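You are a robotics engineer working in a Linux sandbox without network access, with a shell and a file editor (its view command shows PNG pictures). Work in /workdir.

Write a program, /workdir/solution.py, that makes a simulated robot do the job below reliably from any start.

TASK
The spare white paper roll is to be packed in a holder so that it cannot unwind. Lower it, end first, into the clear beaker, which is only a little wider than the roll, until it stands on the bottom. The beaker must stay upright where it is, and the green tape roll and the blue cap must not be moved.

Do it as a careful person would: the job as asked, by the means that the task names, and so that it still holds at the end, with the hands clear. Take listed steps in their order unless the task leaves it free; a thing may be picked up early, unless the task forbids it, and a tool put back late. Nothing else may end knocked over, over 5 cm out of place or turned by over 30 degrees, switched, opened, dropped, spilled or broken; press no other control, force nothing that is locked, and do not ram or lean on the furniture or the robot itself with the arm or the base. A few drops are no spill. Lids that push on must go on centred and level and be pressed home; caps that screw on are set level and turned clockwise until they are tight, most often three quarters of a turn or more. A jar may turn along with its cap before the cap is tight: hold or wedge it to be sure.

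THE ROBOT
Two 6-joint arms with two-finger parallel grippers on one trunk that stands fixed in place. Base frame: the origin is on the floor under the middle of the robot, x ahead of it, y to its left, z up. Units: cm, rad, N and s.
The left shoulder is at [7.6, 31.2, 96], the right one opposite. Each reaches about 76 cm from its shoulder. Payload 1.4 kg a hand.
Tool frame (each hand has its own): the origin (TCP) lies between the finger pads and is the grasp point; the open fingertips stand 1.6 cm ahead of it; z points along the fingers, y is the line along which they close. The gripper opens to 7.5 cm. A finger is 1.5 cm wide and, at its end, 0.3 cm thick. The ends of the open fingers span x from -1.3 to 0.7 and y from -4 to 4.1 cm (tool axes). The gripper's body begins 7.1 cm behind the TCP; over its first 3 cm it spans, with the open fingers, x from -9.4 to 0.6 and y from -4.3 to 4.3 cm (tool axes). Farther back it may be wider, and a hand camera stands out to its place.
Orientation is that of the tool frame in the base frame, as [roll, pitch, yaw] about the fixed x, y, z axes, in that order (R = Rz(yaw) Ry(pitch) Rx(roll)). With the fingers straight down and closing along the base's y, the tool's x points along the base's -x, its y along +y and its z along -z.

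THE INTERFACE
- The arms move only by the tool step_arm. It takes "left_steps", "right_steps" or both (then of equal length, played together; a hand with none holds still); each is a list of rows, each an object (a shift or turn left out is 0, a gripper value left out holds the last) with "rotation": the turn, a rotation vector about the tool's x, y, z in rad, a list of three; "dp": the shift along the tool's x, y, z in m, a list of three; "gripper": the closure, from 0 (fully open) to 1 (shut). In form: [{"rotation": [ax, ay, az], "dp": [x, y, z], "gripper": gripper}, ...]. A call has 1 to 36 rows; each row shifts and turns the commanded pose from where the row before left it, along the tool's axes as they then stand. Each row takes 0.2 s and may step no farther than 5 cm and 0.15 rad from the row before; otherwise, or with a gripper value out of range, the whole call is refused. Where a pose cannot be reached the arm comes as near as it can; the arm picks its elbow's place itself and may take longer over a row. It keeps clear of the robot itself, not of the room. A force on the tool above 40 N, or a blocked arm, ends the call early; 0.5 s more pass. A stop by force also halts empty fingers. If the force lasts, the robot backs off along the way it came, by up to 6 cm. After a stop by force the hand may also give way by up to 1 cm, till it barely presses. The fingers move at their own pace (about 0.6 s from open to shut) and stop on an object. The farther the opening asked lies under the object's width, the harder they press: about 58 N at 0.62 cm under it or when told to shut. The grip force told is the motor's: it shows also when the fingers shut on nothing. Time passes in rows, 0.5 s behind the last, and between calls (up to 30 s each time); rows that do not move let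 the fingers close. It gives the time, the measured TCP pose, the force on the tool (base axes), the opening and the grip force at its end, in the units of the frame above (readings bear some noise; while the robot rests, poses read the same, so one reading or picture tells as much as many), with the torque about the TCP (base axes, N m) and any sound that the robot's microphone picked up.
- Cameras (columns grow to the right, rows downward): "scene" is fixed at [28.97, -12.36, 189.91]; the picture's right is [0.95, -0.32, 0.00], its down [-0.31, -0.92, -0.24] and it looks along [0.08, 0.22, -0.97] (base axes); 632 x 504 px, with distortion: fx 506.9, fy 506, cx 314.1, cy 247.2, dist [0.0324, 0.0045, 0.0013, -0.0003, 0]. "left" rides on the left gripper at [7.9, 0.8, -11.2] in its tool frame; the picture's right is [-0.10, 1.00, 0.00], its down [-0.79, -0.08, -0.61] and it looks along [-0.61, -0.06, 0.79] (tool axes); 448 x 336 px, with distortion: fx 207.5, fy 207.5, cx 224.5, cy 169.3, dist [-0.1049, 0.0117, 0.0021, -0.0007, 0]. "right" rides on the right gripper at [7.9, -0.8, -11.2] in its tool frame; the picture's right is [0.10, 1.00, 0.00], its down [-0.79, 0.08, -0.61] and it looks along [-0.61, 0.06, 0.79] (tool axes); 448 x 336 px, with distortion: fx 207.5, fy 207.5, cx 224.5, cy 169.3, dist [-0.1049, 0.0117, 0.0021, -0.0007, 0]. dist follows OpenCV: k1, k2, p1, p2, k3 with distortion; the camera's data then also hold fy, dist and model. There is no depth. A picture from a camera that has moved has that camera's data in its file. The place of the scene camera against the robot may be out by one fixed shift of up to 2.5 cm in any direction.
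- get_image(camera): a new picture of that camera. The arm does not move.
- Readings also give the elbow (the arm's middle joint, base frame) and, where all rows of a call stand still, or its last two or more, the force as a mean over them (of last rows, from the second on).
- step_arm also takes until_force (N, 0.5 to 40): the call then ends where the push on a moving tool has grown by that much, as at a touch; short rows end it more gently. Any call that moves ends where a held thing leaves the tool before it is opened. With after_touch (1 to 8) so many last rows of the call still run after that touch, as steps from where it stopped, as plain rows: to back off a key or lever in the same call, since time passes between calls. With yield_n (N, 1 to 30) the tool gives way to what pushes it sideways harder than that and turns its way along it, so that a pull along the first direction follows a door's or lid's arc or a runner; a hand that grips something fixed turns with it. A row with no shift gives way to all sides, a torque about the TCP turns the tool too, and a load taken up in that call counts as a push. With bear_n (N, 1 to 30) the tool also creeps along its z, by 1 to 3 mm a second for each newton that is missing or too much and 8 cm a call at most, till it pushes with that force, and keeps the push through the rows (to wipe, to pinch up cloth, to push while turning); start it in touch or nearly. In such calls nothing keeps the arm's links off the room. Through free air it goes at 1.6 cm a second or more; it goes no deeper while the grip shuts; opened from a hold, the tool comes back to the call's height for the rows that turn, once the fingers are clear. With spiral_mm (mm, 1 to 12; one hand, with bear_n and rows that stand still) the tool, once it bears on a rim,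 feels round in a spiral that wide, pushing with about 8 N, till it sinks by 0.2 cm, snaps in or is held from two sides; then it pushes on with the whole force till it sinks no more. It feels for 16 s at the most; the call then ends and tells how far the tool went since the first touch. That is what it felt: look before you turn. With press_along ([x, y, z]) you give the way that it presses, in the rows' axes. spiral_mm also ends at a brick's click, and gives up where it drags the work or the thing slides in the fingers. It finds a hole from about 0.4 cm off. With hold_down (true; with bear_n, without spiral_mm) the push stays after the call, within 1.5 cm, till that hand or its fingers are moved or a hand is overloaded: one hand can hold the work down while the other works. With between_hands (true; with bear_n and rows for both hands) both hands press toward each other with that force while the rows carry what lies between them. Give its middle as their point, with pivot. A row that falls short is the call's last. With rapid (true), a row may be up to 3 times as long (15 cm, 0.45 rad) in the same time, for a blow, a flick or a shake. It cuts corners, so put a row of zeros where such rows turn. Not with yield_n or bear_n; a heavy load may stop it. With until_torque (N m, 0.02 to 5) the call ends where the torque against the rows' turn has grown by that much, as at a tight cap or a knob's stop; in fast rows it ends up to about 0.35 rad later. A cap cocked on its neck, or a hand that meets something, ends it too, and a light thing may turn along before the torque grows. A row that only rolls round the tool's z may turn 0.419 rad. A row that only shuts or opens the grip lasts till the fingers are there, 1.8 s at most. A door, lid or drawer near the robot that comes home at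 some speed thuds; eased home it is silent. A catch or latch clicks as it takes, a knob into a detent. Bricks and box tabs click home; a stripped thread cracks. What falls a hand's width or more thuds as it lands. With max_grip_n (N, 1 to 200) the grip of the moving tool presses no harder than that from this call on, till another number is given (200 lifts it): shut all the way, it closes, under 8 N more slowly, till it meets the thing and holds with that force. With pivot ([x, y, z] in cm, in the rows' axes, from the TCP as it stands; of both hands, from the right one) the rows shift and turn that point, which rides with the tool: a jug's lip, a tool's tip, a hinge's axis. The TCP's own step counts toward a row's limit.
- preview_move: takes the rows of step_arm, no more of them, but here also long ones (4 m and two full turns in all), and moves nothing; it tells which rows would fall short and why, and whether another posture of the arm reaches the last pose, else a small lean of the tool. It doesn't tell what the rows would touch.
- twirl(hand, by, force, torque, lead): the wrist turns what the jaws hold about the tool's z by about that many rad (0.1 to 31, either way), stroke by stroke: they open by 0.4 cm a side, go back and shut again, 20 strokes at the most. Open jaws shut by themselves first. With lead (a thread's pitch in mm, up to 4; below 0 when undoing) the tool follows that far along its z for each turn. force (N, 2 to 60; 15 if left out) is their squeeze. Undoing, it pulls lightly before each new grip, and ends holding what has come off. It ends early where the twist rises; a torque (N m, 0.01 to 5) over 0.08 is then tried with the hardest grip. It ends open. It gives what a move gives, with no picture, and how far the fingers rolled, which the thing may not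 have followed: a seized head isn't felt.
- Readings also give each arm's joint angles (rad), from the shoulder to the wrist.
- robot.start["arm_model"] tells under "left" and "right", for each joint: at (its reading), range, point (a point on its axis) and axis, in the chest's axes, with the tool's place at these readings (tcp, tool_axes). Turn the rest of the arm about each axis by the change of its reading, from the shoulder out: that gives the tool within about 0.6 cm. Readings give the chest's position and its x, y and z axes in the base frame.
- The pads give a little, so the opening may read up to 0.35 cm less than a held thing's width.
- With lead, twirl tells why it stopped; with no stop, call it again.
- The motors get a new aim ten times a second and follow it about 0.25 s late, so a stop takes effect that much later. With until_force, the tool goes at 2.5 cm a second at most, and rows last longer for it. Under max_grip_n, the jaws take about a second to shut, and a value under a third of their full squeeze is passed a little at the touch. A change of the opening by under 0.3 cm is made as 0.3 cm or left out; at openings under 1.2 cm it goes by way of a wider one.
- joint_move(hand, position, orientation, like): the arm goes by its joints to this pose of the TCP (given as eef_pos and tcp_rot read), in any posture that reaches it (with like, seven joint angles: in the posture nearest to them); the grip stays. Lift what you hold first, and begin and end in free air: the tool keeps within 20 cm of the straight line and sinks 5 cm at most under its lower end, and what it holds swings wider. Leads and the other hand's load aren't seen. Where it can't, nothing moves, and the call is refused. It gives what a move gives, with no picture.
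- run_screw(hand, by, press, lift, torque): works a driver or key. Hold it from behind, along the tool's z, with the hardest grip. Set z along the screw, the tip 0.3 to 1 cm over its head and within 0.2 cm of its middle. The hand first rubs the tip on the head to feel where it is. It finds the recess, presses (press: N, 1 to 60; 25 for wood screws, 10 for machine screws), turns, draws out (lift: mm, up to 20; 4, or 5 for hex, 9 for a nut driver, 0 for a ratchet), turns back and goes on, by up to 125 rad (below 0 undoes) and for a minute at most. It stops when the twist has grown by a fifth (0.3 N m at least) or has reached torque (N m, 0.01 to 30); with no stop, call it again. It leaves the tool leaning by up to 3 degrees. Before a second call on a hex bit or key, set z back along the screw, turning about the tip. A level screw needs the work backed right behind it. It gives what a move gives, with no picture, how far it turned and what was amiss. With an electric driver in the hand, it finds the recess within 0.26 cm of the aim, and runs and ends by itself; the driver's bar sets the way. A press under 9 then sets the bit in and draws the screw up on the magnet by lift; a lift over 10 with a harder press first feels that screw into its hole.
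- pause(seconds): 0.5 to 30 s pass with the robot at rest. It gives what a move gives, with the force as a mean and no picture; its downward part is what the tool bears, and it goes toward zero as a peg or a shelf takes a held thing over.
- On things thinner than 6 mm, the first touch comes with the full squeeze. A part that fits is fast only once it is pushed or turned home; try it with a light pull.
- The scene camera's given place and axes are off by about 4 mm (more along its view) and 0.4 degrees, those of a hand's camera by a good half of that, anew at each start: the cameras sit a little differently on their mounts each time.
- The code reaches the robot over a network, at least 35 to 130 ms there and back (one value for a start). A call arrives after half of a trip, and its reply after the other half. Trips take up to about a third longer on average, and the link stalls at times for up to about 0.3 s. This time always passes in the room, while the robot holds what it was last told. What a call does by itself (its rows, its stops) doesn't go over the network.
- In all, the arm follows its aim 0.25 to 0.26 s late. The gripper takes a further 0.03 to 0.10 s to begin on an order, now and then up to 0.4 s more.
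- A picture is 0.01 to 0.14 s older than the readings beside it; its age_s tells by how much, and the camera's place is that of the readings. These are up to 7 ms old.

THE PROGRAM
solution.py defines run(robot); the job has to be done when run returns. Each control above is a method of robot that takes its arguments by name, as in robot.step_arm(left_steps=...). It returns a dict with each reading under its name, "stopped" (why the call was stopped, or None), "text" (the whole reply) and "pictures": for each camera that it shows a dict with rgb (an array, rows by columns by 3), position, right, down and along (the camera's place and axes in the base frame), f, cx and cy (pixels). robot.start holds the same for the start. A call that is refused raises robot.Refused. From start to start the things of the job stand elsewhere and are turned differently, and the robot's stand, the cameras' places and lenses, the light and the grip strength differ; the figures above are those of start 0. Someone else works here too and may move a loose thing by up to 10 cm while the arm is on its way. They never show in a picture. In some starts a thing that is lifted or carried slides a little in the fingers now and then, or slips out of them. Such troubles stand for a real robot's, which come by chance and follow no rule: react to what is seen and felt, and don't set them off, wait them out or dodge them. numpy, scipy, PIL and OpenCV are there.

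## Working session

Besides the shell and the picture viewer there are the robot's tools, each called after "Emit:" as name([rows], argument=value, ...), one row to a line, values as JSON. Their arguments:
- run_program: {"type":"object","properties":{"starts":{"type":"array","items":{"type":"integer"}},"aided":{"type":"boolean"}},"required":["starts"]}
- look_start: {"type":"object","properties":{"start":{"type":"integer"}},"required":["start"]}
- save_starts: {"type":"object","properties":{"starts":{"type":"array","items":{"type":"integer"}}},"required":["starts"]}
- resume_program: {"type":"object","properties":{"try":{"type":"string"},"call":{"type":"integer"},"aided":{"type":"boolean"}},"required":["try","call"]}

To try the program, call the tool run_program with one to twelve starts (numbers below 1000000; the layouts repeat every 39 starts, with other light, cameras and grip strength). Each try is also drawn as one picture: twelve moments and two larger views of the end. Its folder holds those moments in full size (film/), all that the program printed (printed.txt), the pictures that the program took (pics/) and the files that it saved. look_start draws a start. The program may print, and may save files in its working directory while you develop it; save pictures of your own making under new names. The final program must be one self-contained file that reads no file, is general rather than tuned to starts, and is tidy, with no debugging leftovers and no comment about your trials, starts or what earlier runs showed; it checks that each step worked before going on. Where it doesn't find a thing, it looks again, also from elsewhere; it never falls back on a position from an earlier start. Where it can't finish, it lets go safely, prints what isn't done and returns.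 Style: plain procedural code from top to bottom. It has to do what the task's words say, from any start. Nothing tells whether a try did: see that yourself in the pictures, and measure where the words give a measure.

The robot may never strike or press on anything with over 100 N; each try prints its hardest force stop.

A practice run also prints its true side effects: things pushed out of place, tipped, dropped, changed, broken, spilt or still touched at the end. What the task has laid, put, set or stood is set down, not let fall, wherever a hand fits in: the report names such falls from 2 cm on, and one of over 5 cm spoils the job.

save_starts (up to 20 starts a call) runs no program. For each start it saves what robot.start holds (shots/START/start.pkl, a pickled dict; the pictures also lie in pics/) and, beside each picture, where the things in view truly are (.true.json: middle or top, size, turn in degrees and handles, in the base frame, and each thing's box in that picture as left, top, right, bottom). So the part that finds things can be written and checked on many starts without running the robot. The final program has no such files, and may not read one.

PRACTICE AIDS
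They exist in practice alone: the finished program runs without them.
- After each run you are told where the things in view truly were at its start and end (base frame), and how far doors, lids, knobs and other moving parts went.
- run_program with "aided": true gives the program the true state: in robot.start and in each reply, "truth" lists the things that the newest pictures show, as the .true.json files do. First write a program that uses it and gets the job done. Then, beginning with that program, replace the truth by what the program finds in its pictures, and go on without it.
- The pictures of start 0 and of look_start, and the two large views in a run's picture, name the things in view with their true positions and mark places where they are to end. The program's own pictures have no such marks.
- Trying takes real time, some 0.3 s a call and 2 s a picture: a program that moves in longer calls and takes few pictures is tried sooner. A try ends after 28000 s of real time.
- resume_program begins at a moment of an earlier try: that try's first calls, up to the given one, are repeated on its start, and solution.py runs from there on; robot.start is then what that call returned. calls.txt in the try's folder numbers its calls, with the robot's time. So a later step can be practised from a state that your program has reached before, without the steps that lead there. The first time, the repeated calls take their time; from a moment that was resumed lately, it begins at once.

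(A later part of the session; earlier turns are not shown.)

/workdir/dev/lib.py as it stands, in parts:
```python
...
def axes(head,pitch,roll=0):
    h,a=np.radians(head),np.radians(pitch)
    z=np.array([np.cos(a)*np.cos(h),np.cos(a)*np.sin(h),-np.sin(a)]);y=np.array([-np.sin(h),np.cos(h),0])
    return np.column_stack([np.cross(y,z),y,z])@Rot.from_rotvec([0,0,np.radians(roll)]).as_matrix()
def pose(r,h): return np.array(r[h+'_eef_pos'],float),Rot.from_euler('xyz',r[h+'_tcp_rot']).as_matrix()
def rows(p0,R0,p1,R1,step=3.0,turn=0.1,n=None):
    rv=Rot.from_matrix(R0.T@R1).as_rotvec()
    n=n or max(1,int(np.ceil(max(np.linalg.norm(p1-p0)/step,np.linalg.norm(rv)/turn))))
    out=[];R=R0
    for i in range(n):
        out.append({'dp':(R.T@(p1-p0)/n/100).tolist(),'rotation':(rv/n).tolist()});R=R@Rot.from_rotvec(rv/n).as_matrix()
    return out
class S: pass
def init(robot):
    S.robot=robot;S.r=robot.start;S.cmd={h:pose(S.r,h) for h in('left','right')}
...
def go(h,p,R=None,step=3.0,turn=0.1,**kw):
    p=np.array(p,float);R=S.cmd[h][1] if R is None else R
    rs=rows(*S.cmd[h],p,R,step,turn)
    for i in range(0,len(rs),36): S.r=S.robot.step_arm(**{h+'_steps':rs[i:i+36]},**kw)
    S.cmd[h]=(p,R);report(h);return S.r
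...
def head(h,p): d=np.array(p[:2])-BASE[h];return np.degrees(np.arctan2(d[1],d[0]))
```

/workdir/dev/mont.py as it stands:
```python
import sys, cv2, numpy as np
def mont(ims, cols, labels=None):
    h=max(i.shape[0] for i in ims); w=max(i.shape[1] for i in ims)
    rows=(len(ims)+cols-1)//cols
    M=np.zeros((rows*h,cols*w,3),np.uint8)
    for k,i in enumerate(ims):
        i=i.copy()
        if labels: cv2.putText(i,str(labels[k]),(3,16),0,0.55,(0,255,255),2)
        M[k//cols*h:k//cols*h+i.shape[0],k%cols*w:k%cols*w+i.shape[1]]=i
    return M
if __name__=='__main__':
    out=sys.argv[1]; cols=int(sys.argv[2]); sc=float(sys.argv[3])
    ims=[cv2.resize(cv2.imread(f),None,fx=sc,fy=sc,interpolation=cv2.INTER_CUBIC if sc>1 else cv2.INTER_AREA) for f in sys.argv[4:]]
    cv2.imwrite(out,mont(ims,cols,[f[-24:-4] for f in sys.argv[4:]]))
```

Emit:
run_program(starts=[27], aided=true)

```text
start 27: the program ran to its end; ended at 79 s after 103 calls; force stops 0; side effects: beaker was pushed out of place; beaker is still touched; picture: runs/004_start27/film.png
truly, at the start (base frame, cm): paper roll middle [55.1, 11.8, 92.8], turned 44.0 degrees; lab beaker middle [61.5, 1.7, 94.7], turned -97.0 degrees; insulating tape middle [65.4, 13.7, 90.9], turned -68.0 degrees; cap middle [58.0, 24.5, 91.3], turned -90.0 degrees; blue crate middle [55.5, -48.5, 95.2], turned -90.0 degrees
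truly, at the end (base frame, cm): paper roll middle [50.0, 6.9, 99.1], turned 40.0 degrees; lab beaker middle [50.2, 7.3, 100.6], turned -100.0 degrees; insulating tape middle [65.4, 13.7, 90.9], turned -68.0 degrees; cap middle [58.0, 24.5, 91.3], turned -90.0 degrees; blue crate middle [55.5, -48.5, 95.2], turned -90.0 degrees
02.81] err [ 0.04 -0.03 -0.46] rot err [ 0.37  0.71 -0.11] F [10.0, -4.4, 2.2] w 5.36 58.0 q [0.478, 0.672, 0.0, 1.051, 0.391, 1.574, 0.0] stop None
    dz-2 roll [61.5, 1.7, 99.8] tilt 0 yaw 38.0 in tool [2.36 0.36 1.92]
 left t 67.4 pos [ 60.96   1.54 102.49] err [ 0.01 -0.03  0.13] rot err [-0.08 -0.15 -0.  ] F [7.0, -3.1, 1.5] w 5.36 58.0 q [0.478, 0.668, 0.0, 1.068, 0.372, 1.574, 0.0] stop None
    dz-3 roll [61.5, 1.7, 99.5] tilt 0 yaw 38.0 in tool [2.36 0.38 1.88]
 left t 68.4 pos [ 61.17   1.4  101.78] err [ 0.21 -0.14  0.44] rot err [-0.27 -0.64  0.1 ] F [8.9, -5.0, 3.1] w 5.36 57.5 q [0.48, 0.668, 0.0, 1.108, 0.321, 1.578, 0.0] stop None
    dz-4 roll [61.7, 1.4, 98.9] tilt 1 yaw 38.0 in tool [2.25 0.23 1.85]
 left t 69.4 pos [ 61.04   1.58 101.69] err [ 0.07 -0.12  0.96] rot err [-0.5  -0.97  0.11] F [7.5, -4.2, 3.3] w 5.36 57.2 q [0.478, 0.642, 0.0, 1.168, 0.267, 1.578, 0.0] stop None
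    dz-4.5 roll [61.6, 1.5, 98.8] tilt 2 yaw 38.0 in tool [2.27 0.18 1.87]
    low roll [61.6, 1.5, 98.8] tilt 2 yaw 38.0 in tool [2.27 0.18 1.87]
{'name': 'lab beaker', 'centre': [61.6, 1.6, 94.8], 'size': [7.5, 7.1, 9.5], 'yaw': -97.0, 'tilt': 1, 'foot_top_z': [90.0, 99.6]}
grip left t 75.4 pos [ 61.12   1.51 101.88] err [ 0.15 -0.19  1.15] rot err [-0.62 -1.62  0.18] F [4.1, -1.5, 0.6] w 5.56 0.1 q [0.48, 0.641, 0.0, 1.168, 0.258, 1.583, 0.0] stop None
    released roll [61.7, 1.1, 93.4] tilt 2 yaw 41.0 in tool [ 7.12 -0.15  4.65]
time: 75.4
left_eef_pos: [61.12, 1.51, 101.88]
left_tcp_rot: [3.129, 1.075, 2.66]
left_force: [4.1, -1.5, 0.6]
left_mean force: [4.29, -1.91, 0.82]
left_ft_torque: [0.06, 0.01, -0.01]
left_gripper_width: 5.56
left_grasp_force: 0.1
left_joint angles: [0.48, 0.641, 0.0, 1.168, 0.258, 1.583, 0.0]
left_elbow: [21.79, 21.81, 117.2]
right_eef_pos: [30.02, -24.48, 88.48]
right_tcp_rot: [3.138, 0.005, -3.142]
right_force: [-0.2, 0.3, -0.4]
right_mean force: [-0.02, -0.03, -0.05]
right_ft_torque: [0.02, 0.02, 0.01]
right_gripper_width: 7.52
right_grasp_force: 0.2
right_joint angles: [0.19, 0.133, 0.0, 2.07, 0.932, 1.567, 0.19]
right_elbow: [11.41, -29.0, 122.2]
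left joints allow a turn about the tool's z of: [2.094, -2.094]
chest position: [-0.02, -0.01, 96.0]
chest axes: [[1.0, 0.0, 0.0], [0.0, 1.0, 0.0], [0.0, 0.0, 1.0]]
    up roll [60.4, 1.4, 96.0] tilt 6 yaw 40.0 in tool [ 7.24 -0.48  4.73]
    end roll [50.0, 6.9, 99.1] tilt 6 yaw 40.0 in tool [ 7.23 -0.33  4.77]
    end roll [50.0, 6.9, 99.1] tilt 6 yaw 40.0 in tool [ 7.23 -0.33  4.77]
```

```bash
cd /workdir; cat runs/004_start27/printed.txt | cut -c1-220 | head -50; ls runs/004_start27/pics/*.png | xargs -n1 basename | tr '\n' ' '; python3 dev/mont.py dev/m.png 4 1.1 $(ls runs/004_start27/pics/*_left.png | tail -n +2 | head -20)
```

```text
 left t 0.8 pos [ 23.73  46.46 101.99] err [ 0.04  0.13 -0.01] rot err [-0.17  0.17  0.  ] F [3.0, 1.2, 2.2] w 7.52 0.0 q [-0.634, 0.021, 0.0, 1.648, 1.471, 1.581, -0.63] stop None
 left t 4.3 pos [ 48.42  14.12 107.34] err [-0.57  0.05 -0.06] rot err [0.17 0.27 0.03] F [-6.3, 4.0, -5.0] w 7.52 0.0 q [0.36, 0.188, 0.0, 1.401, 0.773, 1.573, 0.002] stop None
 left t 7.3 pos [ 49.72  13.8  100.13] err [-0.2   0.08 -0.27] rot err [ 0.34  0.19 -0.07] F [-1.0, 0.6, -1.7] w 7.52 0.2 q [0.356, 0.065, 0.0, 2.0, 0.035, 1.574, -0.003] stop None
[0, 0, -0.2] [[0.03, 0.01, 0.04], [0.07, -0.03, 0.06], [0.0, -0.12, -0.15], [0.05, 0.07, 0.0], [0.02, -0.03, -0.09], [0.02, 0.02, -0.05], [-0.12, 0.05, -0.31]]
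[0, 0, 0.2] [[0.0, 0.01, 0.01], [0.01, 0.01, 0.01], [-0.04, -0.05, -0.02], [0.05, -0.04, 0.18], [0.06, 0.09, 0.14], [-0.01, -0.1, 0.18], [-0.05, 0.04, -0.02]]
[0.2, 0, 0] [[0.14, 0.01, 0.23], [0.09, -0.12, 0.21], [0.13, 0.04, 0.19], [0.26, -0.07, 0.06], [0.13, 0.05, -0.1], [0.23, -0.02, 0.09], [0.22, 0.09, 0.03]]
[-0.2, 0, 0] [[0.01, 0.0, 0.03], [-0.01, -0.05, 0.04], [-0.08, -0.02, -0.13], [-0.37, 0.03, -0.23], [-0.13, 0.01, 0.05], [-0.2, 0.05, 0.0], [-0.22, 0.02, -0.01]]
[0, 0.2, 0] [[0.01, 0.08, 0.12], [0.0, 0.12, -0.01], [-0.02, 0.12, -0.02], [0.04, 0.14, 0.14], [-0.01, 0.29, -0.16], [0.01, 0.15, 0.07], [-0.05, 0.23, -0.09]]
[0, -0.2, 0] [[-0.01, -0.04, 0.0], [-0.07, -0.14, -0.01], [0.01, -0.09, 0.0], [-0.07, -0.17, -0.02], [-0.03, -0.08, 0.0], [-0.11, -0.28, 0.02], [-0.06, -0.22, 0.0]]
 left t 45.1 pos [54.79 11.94 98.31] err [ 0.18 -0.04 -0.09] rot err [ 0.    0.13 -0.11] F [-2.5, 1.3, -0.9] w 7.52 0.0 q [0.354, 0.279, 0.0, 1.822, -0.007, 1.569, 0.0] stop None
 left t 47.7 pos [54.59 12.02 95.26] err [-0.02  0.04 -0.14] rot err [-0.11 -0.01  0.07] F [-0.8, -1.4, 1.5] w 7.52 0.1 q [0.354, 0.311, 0.0, 1.909, -0.126, 1.571, 0.002] stop None
grip left t 49.6 pos [54.57 11.91 95.26] err [-0.04 -0.07 -0.14] rot err [-0.23  0.1  -0.29] F [-2.2, 0.7, 0.5] w 5.36 57.5 q [0.354, 0.311, 0.0, 1.909, -0.126, 1.564, 0.002] stop None
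    held roll [55.1, 11.8, 92.9] tilt 0 yaw 44.0 in tool [1.78 0.09 1.64]
    lift roll [54.3, 12.3, 93.0] tilt 4 yaw 44.0 in tool [1.93 0.18 1.73]
    lift roll [54.1, 12.3, 103.7] tilt 3 yaw 44.0 in tool [1.87 0.03 1.71]
 left t 55.5 pos [ 52.03   6.41 109.49] err [-0.06 -0.06 -0.33] rot err [0.46 0.36 0.14] F [1.4, -0.2, 1.0] w 5.36 58.3 q [0.476, 0.243, 0.0, 1.417, 0.445, 1.578, 0.0] stop None
    back10 roll [52.6, 6.6, 107.0] tilt 1 yaw 38.0 in tool [1.93 0.42 1.63]
 left t 58.4 pos [ 56.63   4.19 108.02] err [ 0.09 -0.01  0.2 ] rot err [-0.14 -0.17  0.15] F [1.2, -0.7, -0.8] w 5.36 57.8 q [0.471, 0.44, 0.0, 1.215, 0.435, 1.573, 0.002] stop None
    back5 roll [57.2, 4.1, 105.5] tilt 0 yaw 37.0 in tool [1.91 0.18 1.73]
 left t 61.3 pos [ 61.01   2.06 106.  ] err [ 0.01  0.13 -0.82] rot err [0.41 0.7  0.08] F [13.5, -6.5, 3.4] w 5.36 57.8 q [0.469, 0.686, 0.0, 0.897, 0.525, 1.571, 0.0] stop None
    over2 roll [61.4, 1.9, 103.3] tilt 1 yaw 37.0 in tool [2.1  0.03 1.74]
    over2 roll [61.4, 1.9, 103.3] tilt 1 yaw 37.0 in tool [2.1  0.03 1.74]
 left t 62.5 pos [ 60.87   1.88 106.03] err [-0.24  0.02 -0.02] rot err [ 0.05 -0.03 -0.07] F [-3.9, 1.7, -5.0] w 5.36 57.7 q [0.475, 0.684, 0.0, 0.899, 0.524, 1.573, 0.0] stop None
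    dz1 roll [61.4, 1.9, 103.4] tilt 1 yaw 37.0 in tool [2.02 0.25 1.75]
 left t 63.5 pos [ 61.02   1.76 107.11] err [0.05 0.08 1.13] rot err [-0.6  -1.17  0.  ] F [-4.0, 2.8, -3.5] w 5.36 58.0 q [0.475, 0.684, 0.0, 0.874, 0.527, 1.573, 0.0] stop None
    dz1 roll [61.6, 1.8, 104.5] tilt 0 yaw 37.0 in tool [2.03 0.29 1.72]
 left t 64.5 pos [ 60.98   1.75 103.54] err [ 0.06  0.09 -1.42] rot err [0.84 1.63 0.  ] F [10.2, -5.0, 1.5] w 5.36 57.4 q [0.475, 0.677, 0.0, 1.005, 0.435, 1.574, 0.0] stop None
    dz0 roll [61.5, 1.9, 100.8] tilt 2 yaw 37.0 in tool [2.14 0.36 1.76]
 left t 65.5 pos [ 61.11   1.6  104.72] err [0.13 0.05 0.63] rot err [-0.52 -1.02 -0.11] F [-2.1, 1.7, -3.1] w 5.36 57.8 q [0.476, 0.677, 0.0, 0.974, 0.447, 1.574, 0.0] stop None
    dz-1 roll [61.7, 1.7, 101.8] tilt 1 yaw 38.0 in tool [2.28 0.35 1.88]
 left t 66.5 pos [ 60.95   1.57 102.81] err [ 0.04 -0.03 -0.46] rot err [ 0.37  0.71 -0.11] F [10.0, -4.4, 2.2] w 5.36 58.0 q [0.478, 0.672, 0.0, 1.051, 0.391, 1.574, 0.0] stop None
    dz-2 roll [61.5, 1.7, 99.8] tilt 0 yaw 38.0 in tool [2.36 0.36 1.92]
 left t 67.4 pos [ 60.96   1.54 102.49] err [ 0.01 -0.03  0.13] rot err [-0.08 -0.15 -0.  ] F [7.0, -3.1, 1.5] w 5.36 58.0 q [0.478, 0.668, 0.0, 1.068, 0.372, 1.574, 0.0] stop None
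    dz-3 roll [61.5, 1.7, 99.5] tilt 0 yaw 38.0 in tool [2.36 0.38 1.88]
 left t 68.4 pos [ 61.17   1.4  101.78] err [ 0.21 -0.14  0.44] rot err [-0.27 -0.64  0.1 ] F [8.9, -5.0, 3.1] w 5.36 57.5 q [0.48, 0.668, 0.0, 1.108, 0.321, 1.578, 0.0] stop None
    dz-4 roll [61.7, 1.4, 98.9] tilt 1 yaw 38.0 in tool [2.25 0.23 1.85]
 left t 69.4 pos [ 61.04   1.58 101.69] err [ 0.07 -0.12  0.96] rot err [-0.5  -0.97  0.11] F [7.5, -4.2, 3.3] w 5.36 57.2 q [0.478, 0.642, 0.0, 1.168, 0.267, 1.578, 0.0] stop None
    dz-4.5 roll [61.6, 1.5, 98.8] tilt 2 yaw 38.0 in tool [2.27 0.18 1.87]
    low roll [61.6, 1.5, 98.8] tilt 2 yaw 38.0 in tool [2.27 0.18 1.87]
{'name': 'lab beaker', 'centre': [61.6, 1.6, 94.8], 'size': [7.5, 7.1, 9.5], 'yaw': -97.0, 'tilt': 1, 'foot_top_z': [90.0, 99.6]}
grip left t 75.4 pos [ 61.12   1.51 101.88] err [ 0.15 -0.19  1.15] rot err [-0.62 -1.62  0.18] F [4.1, -1.5, 0.6] w 5.56 0.1 q [0.48, 0.641, 0.0, 1.168, 0.258, 1.583, 0.0] stop None
    released roll [61.7, 1.1, 93.4] tilt 2 yaw 41.0 in tool [ 7.12 -0.15  4.65]
time: 75.4
left_eef_pos: [61.12, 1.51, 101.88]
left_tcp_rot: [3.129, 1.075, 2.66]
left_force: [4.1, -1.5, 0.6]
left_mean force: [4.29, -1.91, 0.82]
left_ft_torque: [0.06, 0.01, -0.01]
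left_gripper_width: 5.56
left_grasp_force: 0.1
000_left.png 000_right.png 000_scene.png 003_left.png 008_left.png 061_left.png 065_left.png 066_scene.png 068_left.png 069_scene.png 071_left.png 073_left.png 074_left.png 079_left.png 083_left.png 088_left.png 089_scene.png 091_left.png 093_left.png 095_left.png 097_left.png 099_left.png 102_left.png 104_left.png 106_left.png 107_scene.png 110_left.png 112_left.png 114_left.png 115_scene.png 
```

View /workdir/dev/m.png

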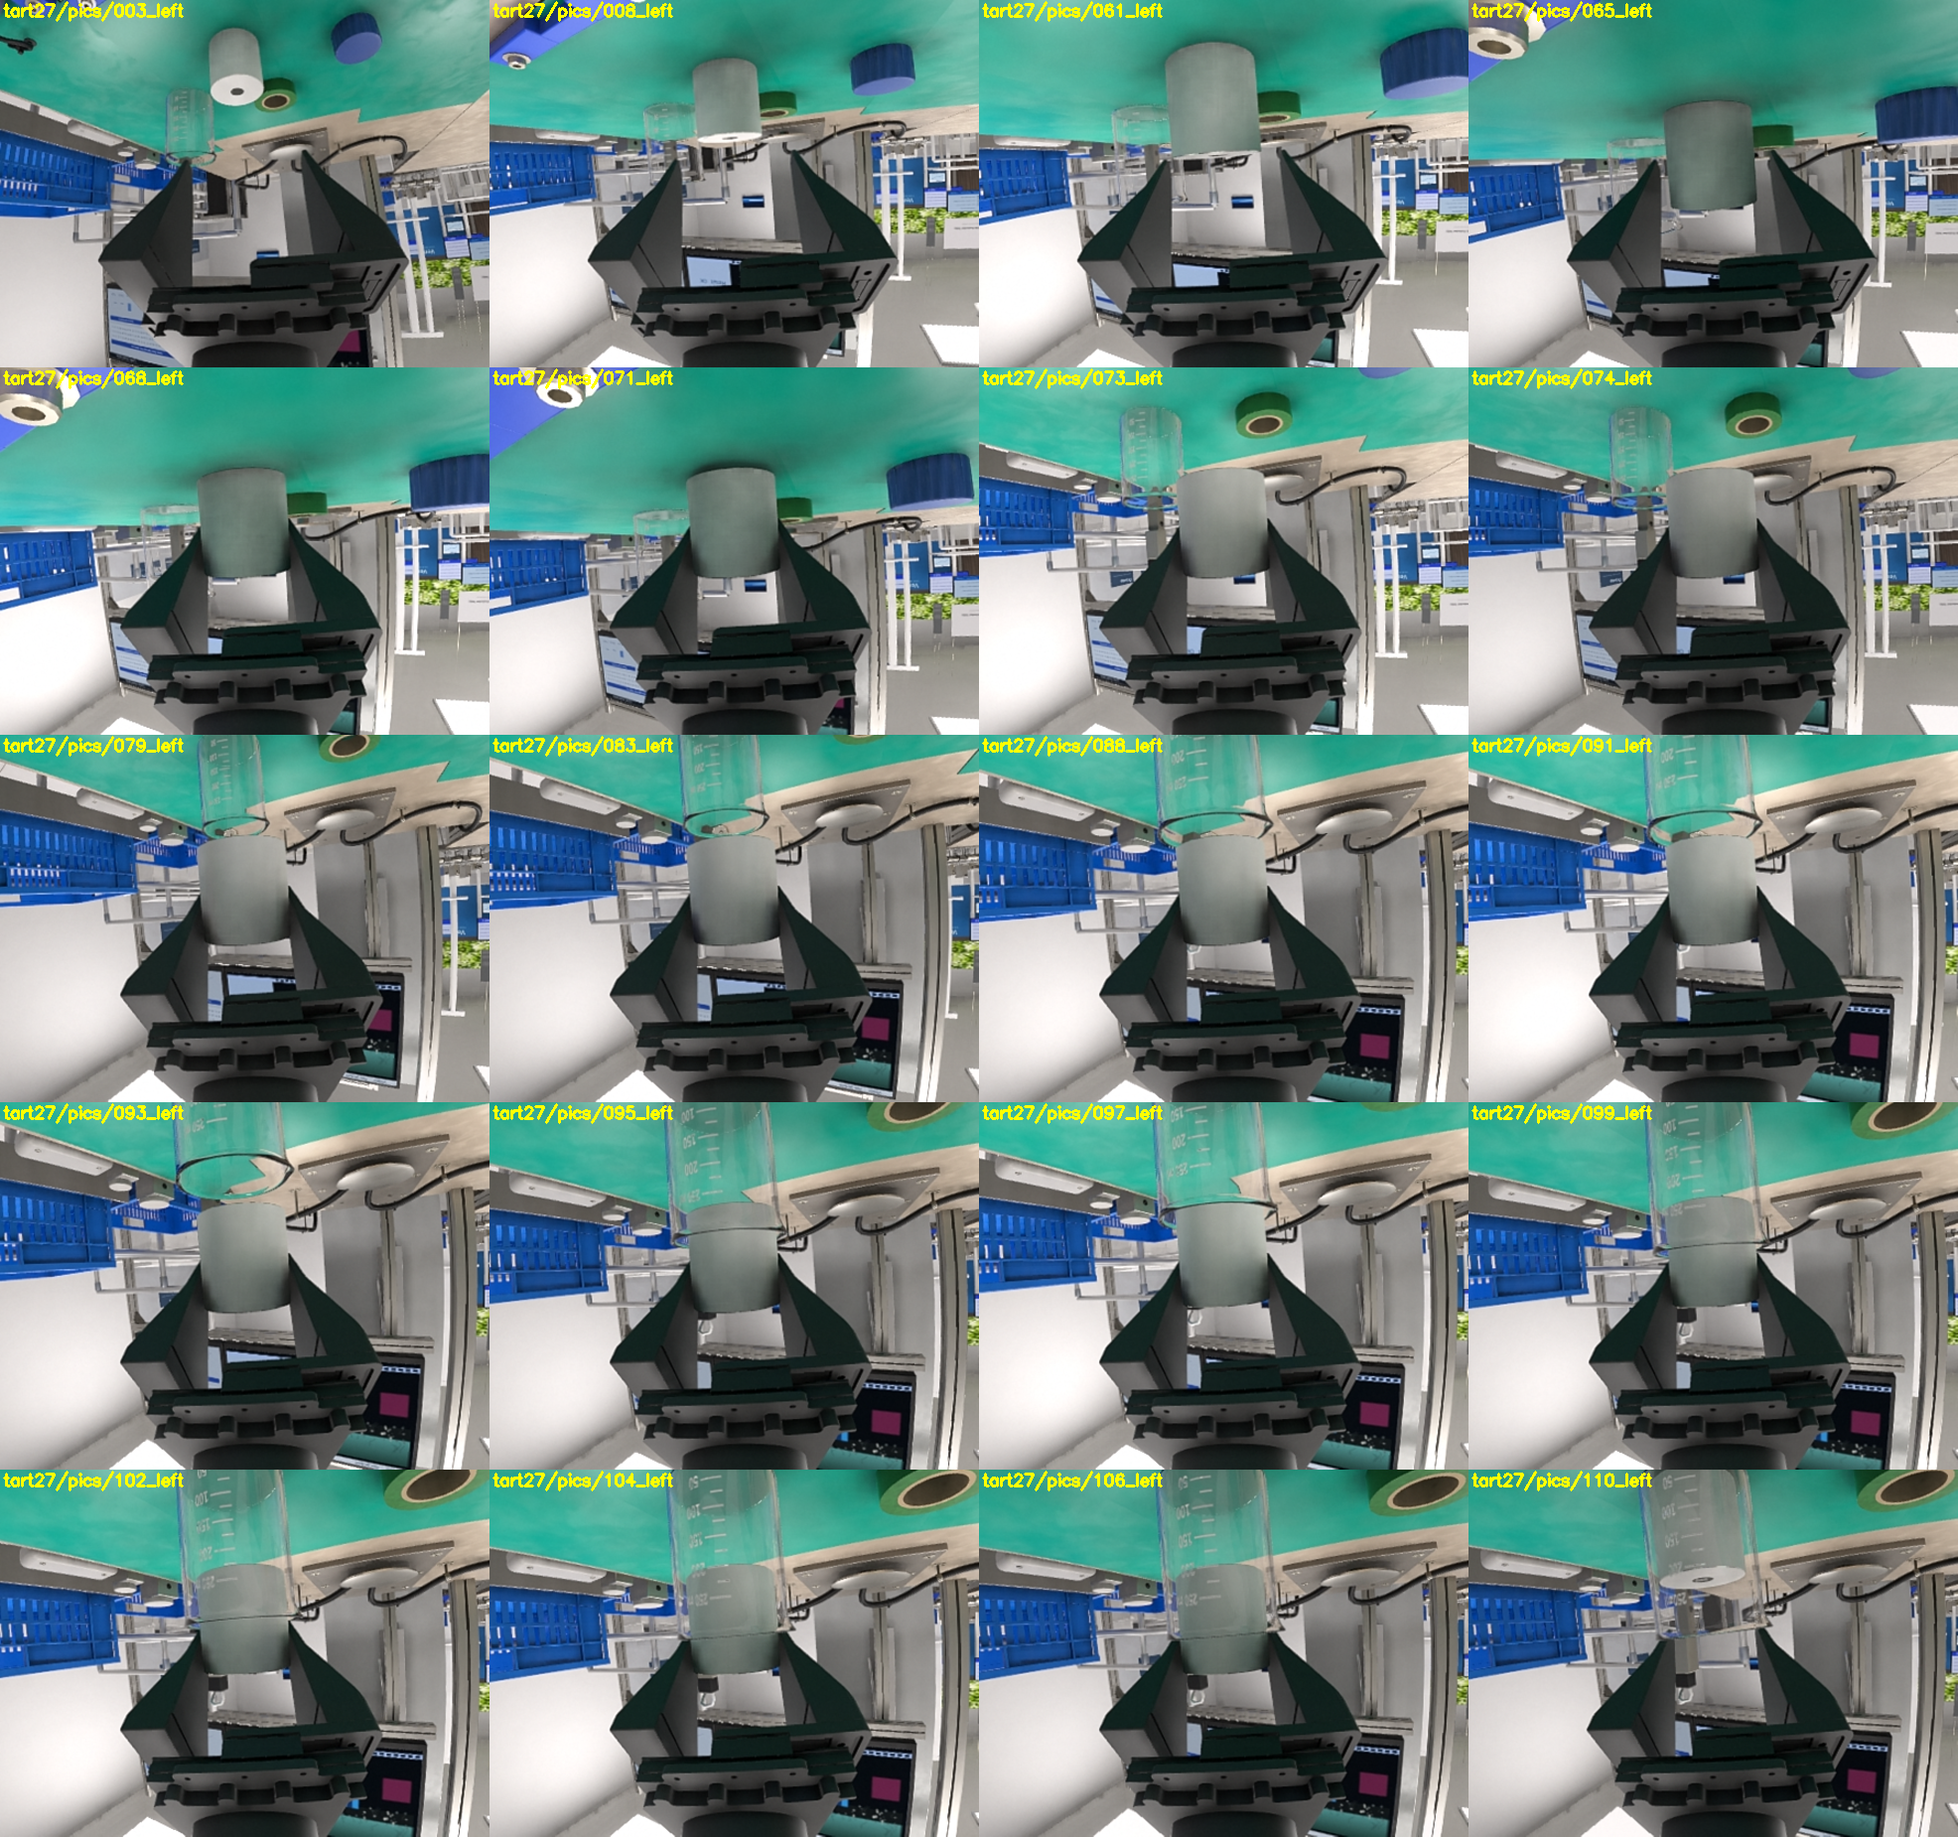

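```bash
cd /workdir; cat >> dev/lib.py <<'E'
def fk(h,q,jac=False):
    m=S.robot.start['arm_model'][h] if not hasattr(S,'model') else S.model[h]
    R=np.eye(3);t=np.zeros(3);ax=[];pt=[]
    for p,a,q0,qq in zip(m['point'],m['axis'],m['at'],q):
        a=np.array(a,float);p=np.array(p,float);n=np.linalg.norm(a);a=a/n if n>.5 else a
        ax.append(R@a);pt.append(R@p+t)
        r=Rot.from_rotvec(a*(qq-q0)).as_matrix();t=t+R@(p-r@p);R=R@r
    P=R@np.array(m['tcp'])+t;U,_,V=np.linalg.svd(R@np.array(m['tool_axes']).T);A=U@V
    if jac: return P+[0,0,96],A,np.array([np.r_[np.cross(a,P-p),a*20] for a,p in zip(ax,pt)]).T
    return P+[0,0,96],A
def ik(h,p,R,q):
    q=np.array(q,float)
    for i in range(40):
        P,A,J=fk(h,q,True);e=np.r_[p-P,20*Rot.from_matrix(R@A.T).as_rotvec()]
        if np.linalg.norm(e)<1e-4:break
        d=J.T@np.linalg.solve(J@J.T+.05*np.eye(6),e);q+=d*min(1,.3/np.abs(d).max())
    return q
def meas(h): return ik(h,*pose(S.r,h),S.r[h+'_joint angles'])
def goq(h,q,n=None,hold=0):
    p,R=fk(h,q);rs=rows(*S.cmd[h],p,R,n=n)+[{}]*hold
    S.r=S.robot.step_arm(**{h+'_steps':rs});S.cmd[h]=(p,R)
    if 'reach' in S.r['text']: print('UNREACH')
def jmove(h,p,R):
    S.r=S.robot.joint_move(hand=h,position=list(map(float,p)),orientation=Rot.from_matrix(R).as_euler('xyz').tolist());S.cmd[h]=(np.array(p,float),R)
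E
cat > dev/e3.py <<'E'
def run(robot):
    init(robot);h='left';J=[0,1,3,4,5,6]
    p,R=pose(S.r,h);go(h,[p[0],p[1],102],R)
    for P,al in (([48,15,110],40),([62,5,110],20)):
        R=axes(head(h,P),al);go(h,P,R);qc=ik(h,np.array(P,float),R,S.r[h+'_joint angles'])
        print('mrad q-qc',(1000*(meas(h)-qc))[J].round(1),'model-read',(1000*(meas(h)-S.r[h+'_joint angles']))[J].round(1))
        for i in range(2):
            S.r=robot.pause(seconds=2);print('pause',(1000*(meas(h)-qc))[J].round(1))
        q0=qc.copy();sg=np.array([1,-1,0,1,-1,1,1]);w=np.array([.5,.7,0,1,1,1,1])
        for k in list(range(1,7))+list(range(5,-7,-1))+list(range(-5,3)):
            qc=q0+sg*w*0.012*k;goq(h,qc);q=meas(h)
            print('%3d'%k,'q',(1000*(q-q0)*sg)[J].round(0),'q-qc',(1000*(q-qc)*sg)[J].round(1),'F',S.r[h+'_force'])
        jmove(h,P,R);print('jmove',(1000*(meas(h)-q0))[J].round(1));print(S.r['text'][:200])
        goq(h,q0);print('same',(1000*(meas(h)-q0))[J].round(1))
    print(robot.preview_move(left_steps=[{'dp':[0,0,0.01]}]))
E
cat dev/lib.py dev/e3.py > solution.py
```

```text
(no output)
```

Emit:
run_program(starts=[27,3])

```text
start 27: the program ran to its end; ended at 64 s after 64 calls; force stops 0; side effects: none; picture: runs/005_start27/film.png
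truly, at the start (base frame, cm): paper roll middle [55.1, 11.8, 92.8], turned 44.0 degrees; lab beaker middle [61.5, 1.7, 94.7], turned -97.0 degrees; insulating tape middle [65.4, 13.7, 90.9], turned -68.0 degrees; cap middle [58.0, 24.5, 91.3], turned -90.0 degrees; blue crate middle [55.5, -48.5, 95.2], turned -90.0 degrees
truly, at the end (base frame, cm): paper roll middle [55.1, 11.8, 92.8], turned 44.0 degrees; lab beaker middle [61.5, 1.7, 94.7], turned -97.0 degrees; insulating tape middle [65.4, 13.7, 90.9], turned -68.0 degrees; cap middle [58.0, 24.5, 91.3], turned -90.0 degrees; blue crate middle [55.5, -48.5, 95.2], turned -90.0 degrees
.] q-qc [ -3.8 -14.1  -8.6 -12.6  -6.9  -1.6] F [6.9, -2.1, 2.9]
  5 q [27. 29. 53. 49. 52. 49.] q-qc [ -3.2 -12.6  -7.2 -11.3  -7.6 -10.6] F [7.0, -2.5, 3.3]
  6 q [31. 34. 59. 54. 63. 70.] q-qc [ -4.8 -16.  -12.8 -18.1  -9.3  -2.4] F [9.1, -2.7, 4.3]
  5 q [30. 34. 60. 55. 60. 65.] q-qc [-0.2 -8.3 -0.5 -5.5  0.1  4.8] F [0.9, -0.2, -0.6]
  4 q [26. 35. 56. 46. 54. 55.] q-qc [ 2.1  1.8  7.8 -1.8  5.9  6.5] F [-1.1, 0.8, -1.5]
  3 q [22. 32. 34. 32. 40. 39.] q-qc [ 4.2  6.5 -2.2 -3.9  3.6  3.1] F [-8.4, 2.6, -4.0]
  2 q [16. 30. 33. 33. 29. 32.] q-qc [ 4.2 13.6  9.2  8.8  4.7  8.2] F [-3.7, 1.0, -0.9]
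  1 q [10. 20. 21. 18. 15. 17.] q-qc [ 4.1 11.8  8.8  6.   3.   4.7] F [-9.0, 2.3, -4.0]
  0 q [ 5. 12.  8.  4.  9.  4.] q-qc [ 4.5 11.5  8.5  4.2  8.6  3.6] F [-6.8, 1.8, -4.0]
 -1 q [-1.  5.  5.  1. -3. -7.] q-qc [ 5.5 13.9 16.7 12.5  8.6  5.1] F [-6.3, 2.0, -3.4]
 -2 q [ -7.  -4. -13. -18. -14. -16.] q-qc [ 4.9 13.  11.   6.2  9.7  7.6] F [-7.2, 2.5, -3.2]
 -3 q [-16. -13. -29. -34. -31. -30.] q-qc [ 2.2 12.4  7.3  1.6  4.6  6.3] F [-1.8, 0.3, -0.9]
 -4 q [-19. -14. -29. -34. -39. -40.] q-qc [ 5.2 19.6 19.3 14.1  8.5  7.8] F [-4.7, 0.9, -1.8]
 -5 q [-26. -21. -39. -48. -55. -54.] q-qc [ 4.1 20.5 21.3 11.8  5.4  6. ] F [0.2, -1.5, 0.4]
 -6 q [-32. -31. -50. -61. -69. -69.] q-qc [ 3.8 19.1 22.4 10.9  3.3  3.3] F [-7.4, 1.4, -2.7]
 -5 q [-29. -34. -54. -58. -59. -66.] q-qc [ 1.4  8.2  5.6  2.2  1.3 -6.5] F [-5.4, 3.2, -2.4]
 -4 q [-26. -32. -40. -43. -55. -54.] q-qc [-2.4  1.2  8.2  4.5 -6.9 -6.1] F [6.3, -2.1, 3.8]
 -3 q [-19. -33. -42. -43. -35. -42.] q-qc [-1.5 -7.5 -6.  -7.3  0.6 -6.3] F [9.6, -2.5, 4.6]
 -2 q [-15. -30. -25. -29. -28. -26.] q-qc [ -3.4 -13.1  -0.5  -5.3  -4.5  -2.3] F [11.2, -4.8, 3.8]
 -1 q [-10. -26. -16. -17. -18. -20.] q-qc [ -4.5 -17.1  -3.5  -4.6  -5.8  -8.3] F [8.3, -3.9, 2.6]
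  0 q [ -3. -13.   2.   2.  -4.  -6.] q-qc [ -2.7 -12.8   2.4   1.5  -3.7  -6.2] F [8.9, -2.5, 2.3]
  1 q [ 1. -7. 11.  5.  4.  6.] q-qc [ -5.4 -15.   -1.2  -7.3  -7.8  -6.4] F [7.8, -3.4, 3.9]
  2 q [ 4.  2. 21. 18. 11. 17.] q-qc [ -7.5 -15.1  -2.6  -5.9 -12.8  -7.3] F [5.7, -2.0, 2.6]
jmove [ -0.1  -1.   17.8 -11.2   5.8   4.6]
time: 63.0
left_eef_pos: [62.0, 5.09, 109.47]
left_tcp_rot: [-3.135, 1.216, 2.735]
left_force: [-8.5, 2.5, -4.6]
left_ft_torque: [-0.06, -0.08, 0.1]
left_gripper_width: 7.52
left_grasp_force: 0.0
left
same [ 0.1 -2.1 16.4 -8.6  2.1  4. ]
{'stopped': None, 'text': 'every row is in reach', 'every row is in reach': '', 'pictures': {}}

start 3: the program ran to its end; ended at 62 s after 64 calls; force stops 0; side effects: none; picture: runs/005_start3/film.png
truly, at the start (base frame, cm): paper roll middle [50.7, 15.8, 92.8], turned -145.0 degrees; lab beaker middle [69.4, 3.3, 94.7], turned 62.0 degrees; insulating tape middle [73.8, 31.9, 90.9], turned 117.0 degrees; cap middle [58.0, 31.8, 91.3], turned -90.0 degrees; blue crate middle [55.5, -48.5, 95.2], turned -90.0 degrees
truly, at the end (base frame, cm): paper roll middle [50.7, 15.8, 92.8], turned -145.0 degrees; lab beaker middle [69.4, 3.3, 94.7], turned 62.0 degrees; insulating tape middle [73.8, 31.9, 90.9], turned 117.0 degrees; cap middle [58.0, 31.8, 91.3], turned -90.0 degrees; blue crate middle [55.5, -48.5, 95.2], turned -90.0 degrees
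. 42. 45.] q-qc [ -3.1 -15.4  -5.   -5.8  -6.   -2.6] F [4.4, -0.8, 1.4]
  5 q [29. 25. 48. 45. 61. 54.] q-qc [ -1.1 -17.1 -12.3 -14.9   0.7  -5.7] F [0.2, 0.6, -1.1]
  6 q [35. 39. 69. 65. 73. 65.] q-qc [ -1.2 -11.3  -2.8  -6.9   1.2  -6.7] F [4.9, -3.3, 1.2]
  5 q [34. 38. 68. 61. 66. 63.] q-qc [ 3.9 -4.1  7.5  0.8  5.5  3. ] F [-7.1, 4.5, -5.6]
  4 q [29. 39. 68. 60. 55. 59.] q-qc [ 5.1  5.3 19.5 11.8  7.4 10.7] F [3.7, -1.5, 0.6]
  3 q [22. 37. 45. 44. 37. 40.] q-qc [ 3.9 11.8  8.7  7.9  1.4  3.8] F [-7.1, 3.0, -2.7]
  2 q [17. 28. 38. 41. 27. 32.] q-qc [ 4.8 11.1 14.  17.   3.4  7.6] F [-5.9, 1.4, -0.9]
  1 q [ 8. 22. 24. 22. 13. 18.] q-qc [ 2.1 13.3 12.4 10.2  0.8  6.3] F [-6.4, 2.0, -3.0]
  0 q [3. 9. 5. 6. 0. 5.] q-qc [3.3 9.2 5.1 6.3 0.1 4.8] F [-11.9, 3.9, -4.9]
 -1 q [-2.  4. -2. -0. -7. -4.] q-qc [ 4.2 12.  10.3 12.   4.8  8.1] F [-5.8, 1.6, -2.7]
 -2 q [ -7.  -5. -13. -13. -20. -17.] q-qc [ 4.9 11.6 11.  11.5  3.8  6.7] F [-9.8, 4.2, -5.0]
 -3 q [-14. -10. -16. -19. -34. -32.] q-qc [ 3.5 14.9 20.2 17.1  2.3  4. ] F [-4.5, 1.4, -2.7]
 -4 q [-21. -19. -28. -29. -44. -42.] q-qc [ 2.5 15.1 20.3 18.6  4.2  6. ] F [-3.1, 0.5, -1.2]
 -5 q [-26. -33. -54. -50. -55. -57.] q-qc [3.5 8.6 6.2 9.8 5.2 3.3] F [-10.0, 2.7, -5.2]
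 -6 q [-32. -35. -57. -55. -63. -67.] q-qc [ 3.5 15.  14.7 16.7  9.3  5.5] F [-3.0, 0.5, -0.1]
 -5 q [-30. -37. -63. -61. -63. -63.] q-qc [-0.3  4.5 -2.9 -1.2 -3.1 -3.5] F [-5.5, 2.2, -1.3]
 -4 q [-27. -37. -62. -59. -54. -52.] q-qc [ -3.4  -3.6 -14.2 -11.2  -6.5  -3.6] F [-3.5, 2.0, -0.4]
 -3 q [-23. -37. -48. -46. -42. -40.] q-qc [ -4.9 -11.8 -12.2  -9.6  -6.2  -4.3] F [6.5, -2.0, 2.8]
 -2 q [-19. -36. -38. -36. -32. -29.] q-qc [ -7.1 -18.7 -13.7 -11.7  -7.6  -5.4] F [6.6, -2.4, 1.9]
 -1 q [-10. -30. -28. -28. -17. -18.] q-qc [ -3.8 -21.2 -15.7 -15.7  -4.6  -5.6] F [-2.2, 0.8, -2.6]
  0 q [ -4. -16.  -6.  -5.  -5.  -6.] q-qc [ -3.8 -16.1  -5.6  -5.2  -4.8  -5.9] F [-1.3, 1.9, -1.3]
  1 q [  3. -14.  -4.   1.   9.   2.] q-qc [ -3.3 -22.3 -15.9 -10.8  -2.9  -9.6] F [8.1, -3.1, 3.2]
  2 q [ 6. -5.  4.  6. 12. 17.] q-qc [ -6.3 -21.6 -19.6 -18.3 -11.7  -6.7] F [5.4, -2.5, 1.3]
jmove [1.6 6.1 4.4 0.2 7.4 4.5]
time: 61.4
left_eef_pos: [62.04, 4.99, 109.43]
left_tcp_rot: [-3.137, 1.211, 2.733]
left_force: [-6.8, 1.9, -3.7]
left_ft_torque: [-0.08, -0.11, 0.06]
left_gripper_width: 7.49
left_grasp_force: 0.1
le
same [ 2.2  5.4  3.7 -0.3  8.1  4.7]
{'stopped': None, 'text': 'every row is in reach', 'every row is in reach': '', 'pictures': {}}
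```

```bash
cd /workdir; cat runs/005_start27/printed.txt | cut -c1-220 | head -48; grep -n "mrad\|pause" runs/005_start3/printed.txt
```

```text
 left t 0.8 pos [ 23.72  46.37 101.95] err [ 0.03  0.04 -0.05] rot err [-0.29  0.4  -0.11] F [-0.6, 0.0, -0.6] w 7.52 0.0 q [-0.632, 0.021, 0.0, 1.649, 1.473, 1.581, -0.63] stop None
 left t 4.2 pos [ 47.58  15.25 109.93] err [-0.42  0.25 -0.07] rot err [0.07 0.38 0.01] F [-5.4, 3.8, -4.8] w 7.52 0.1 q [0.339, 0.089, 0.0, 1.459, 0.728, 1.566, -0.002] stop None
mrad q-qc [ -3.1 -13.5  13.5   6.7  -2.9  -1.1] model-read [ 1.  -1.2  1.5 -0.6  1.8  0.9]
pause [ -1.6 -11.9  10.1   8.4  -1.7  -0.1]
pause [ -1.4 -12.1  10.1   7.6  -1.6   0. ]
  1 q [ 2. 12. 10. -6.  4.  4.] q-qc [ -4.1   4.   -2.3 -18.4  -7.8  -7.9] F [-2.8, 2.5, -3.3]
  2 q [ 6. 14. 20. 17. 13. 18.] q-qc [ -5.8  -3.2  -4.   -7.3 -10.5  -5.9] F [1.5, -0.3, 1.2]
  3 q [13. 15. 22. 20. 32. 31.] q-qc [ -4.6 -10.7 -13.8 -16.4  -3.8  -5. ] F [3.4, -1.0, 2.3]
  4 q [17. 27. 47. 41. 41. 42.] q-qc [-7.3 -6.3 -1.  -6.5 -7.2 -6. ] F [6.8, -1.7, 5.4]
  5 q [24. 33. 56. 52. 55. 52.] q-qc [-6.1 -9.  -3.7 -7.5 -5.4 -7.7] F [7.0, -2.7, 5.3]
  6 q [29. 35. 61. 58. 64. 68.] q-qc [ -6.9 -14.9 -10.6 -14.2  -8.4  -4.4] F [2.9, 0.7, 1.1]
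  5 q [27. 36. 63. 59. 58. 61.] q-qc [-3.  -6.2  2.5 -1.1 -2.4  1.4] F [0.1, 0.4, -1.2]
  4 q [24. 35. 57. 51. 51. 57.] q-qc [0.  1.6 9.3 2.6 3.2 8.7] F [-2.2, 1.3, -2.6]
  3 q [19. 33. 45. 41. 38. 38.] q-qc [1.  7.9 8.7 5.4 1.6 2.1] F [-6.9, 0.9, -5.5]
  2 q [16. 31. 42. 39. 30. 30.] q-qc [ 3.9 14.6 17.8 15.4  6.3  6. ] F [-5.7, 1.7, -5.6]
  1 q [ 9. 15. 22. 22. 17. 18.] q-qc [2.7 6.8 9.6 9.7 5.  6.4] F [-7.1, 1.9, -5.7]
  0 q [ 1.  5.  5.  4. -1.  5.] q-qc [ 1.1  4.6  5.2  3.9 -0.8  4.8] F [-0.4, -1.7, 0.1]
 -1 q [ -5.  -2.  -2.  -2. -11.  -6.] q-qc [ 1.   6.5 10.  10.2  1.1  5.8] F [-6.9, 0.4, -4.8]
 -2 q [ -8. -18. -28. -22. -19. -22.] q-qc [ 4.1 -0.9 -3.6  2.3  5.2  2.2] F [-2.3, -0.4, -1.7]
 -3 q [-14. -19. -27. -22. -26. -28.] q-qc [ 4.3  6.6  9.3 14.   9.6  8.4] F [-3.7, 0.1, -2.6]
 -4 q [-22. -26. -40. -38. -45. -41.] q-qc [ 1.8  8.   8.1 10.1  3.2  7.2] F [-3.0, -0.2, -2.7]
 -5 q [-24. -38. -59. -57. -51. -56.] q-qc [6.3 4.1 1.4 3.5 8.7 4.3] F [-1.6, 0.7, -0.5]
 -6 q [-31. -48. -74. -74. -66. -66.] q-qc [ 4.7  2.6 -1.7 -1.6  6.3  6.3] F [-0.1, -0.9, 0.8]
 -5 q [-28. -46. -71. -70. -58. -61.] q-qc [  2.   -4.  -11.2 -10.3   1.6  -0.6] F [0.9, -0.4, 1.7]
 -4 q [-26. -46. -56. -57. -52. -54.] q-qc [ -1.7 -12.1  -8.2  -9.4  -3.7  -5.7] F [7.2, -1.1, 4.9]
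 -3 q [-22. -38. -44. -46. -44. -38.] q-qc [ -4.3 -13.3  -8.2 -10.3  -7.6  -2.3] F [1.7, 0.5, -0.3]
 -2 q [-16. -33. -39. -39. -30. -30.] q-qc [ -4.3 -15.9 -14.6 -14.9  -5.8  -5.9] F [5.6, -1.2, 3.5]
 -1 q [-13. -23. -25. -27. -21. -17.] q-qc [ -7.2 -14.7 -13.1 -14.8  -8.9  -5.1] F [2.1, 0.2, 0.9]
  0 q [ -9. -12. -10. -16. -10. -12.] q-qc [ -8.8 -12.3 -10.5 -15.9 -10.3 -12.1] F [4.4, -0.5, 3.1]
  1 q [-2. -1.  4.  0.  6.  6.] q-qc [ -7.5  -9.4  -7.9 -11.6  -6.   -5.6] F [7.1, -2.1, 4.1]
  2 q [ 2.  2. 10.  8.  9. 15.] q-qc [-10.  -14.7 -14.5 -16.2 -14.6  -8.9] F [4.2, -0.2, 2.5]
jmove [ 0.  -1.9  6.7 -1.2  5.9  0.3]
time: 32.4
left_eef_pos: [47.95, 15.12, 109.83]
left_tcp_rot: [3.136, 0.869, 2.799]
left_force: [-2.8, 1.3, -2.5]
left_ft_torque: [-0.04, 0.01, 0.06]
left_gripper_width: 7.52
left_grasp_force: 0.1
lef
same [ 0.  -1.8  6.2 -0.8  5.9  0.3]
 left t 35.0 pos [ 61.71   5.25 110.25] err [-0.29  0.25  0.25] rot err [-0.14  0.3   0.26] F [-1.1, 0.8, 0.4] w 7.52 0.1 q [0.419, 0.515, 0.0, 1.15, 0.258, 1.573, 0.005] stop None
mrad q-qc [ -1.9 -13.    6.7  10.    0.9   5. ] model-read [-1.  -0.6 -0.6  1.8 -1.4 -0. ]
pause [ -1.7 -13.2   8.    4.9   1.1   5. ]
pause [ -1.4 -12.3   6.3   5.8   1.4   5.1]
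  1 q [ 3. 13.  7.  4.  7.  6.] q-qc [-3.   4.7 -4.9 -7.7 -5.4 -5.9] F [2.4, -0.8, 2.2]
  2 q [ 7. 12.  7.  5. 17. 20.] q-qc [ -5.5  -4.6 -17.3 -19.   -7.2  -4.1] F [3.8, -0.8, 2.4]
  3 q [14. 13. 26. 24. 28. 30.] q-qc [ -4.  -12.4 -10.1 -12.2  -7.5  -5.7] F [1.1, 1.4, -0.4]
3:mrad q-qc [-12.7  -7.5  10.3   8.9 -10.  -10. ] model-read [ 0.3 -0.4  0.5 -1.3  0.8  0.1]
4:pause [-12.4  -7.2   9.8   8.1  -9.8  -9.7]
5:pause [-12.2  -6.6   8.7   8.6  -9.6  -9.6]
43:mrad q-qc [ -8.  -16.7  21.7   3.7   0.3   2.6] model-read [-0.1 -0.7  3.2  0.2  2.1  0.6]
44:pause [ -8.2 -16.2  20.1   4.8  -1.8   1.8]
45:pause [ -7.8 -17.2  22.9   1.   -1.4   1.9]
```

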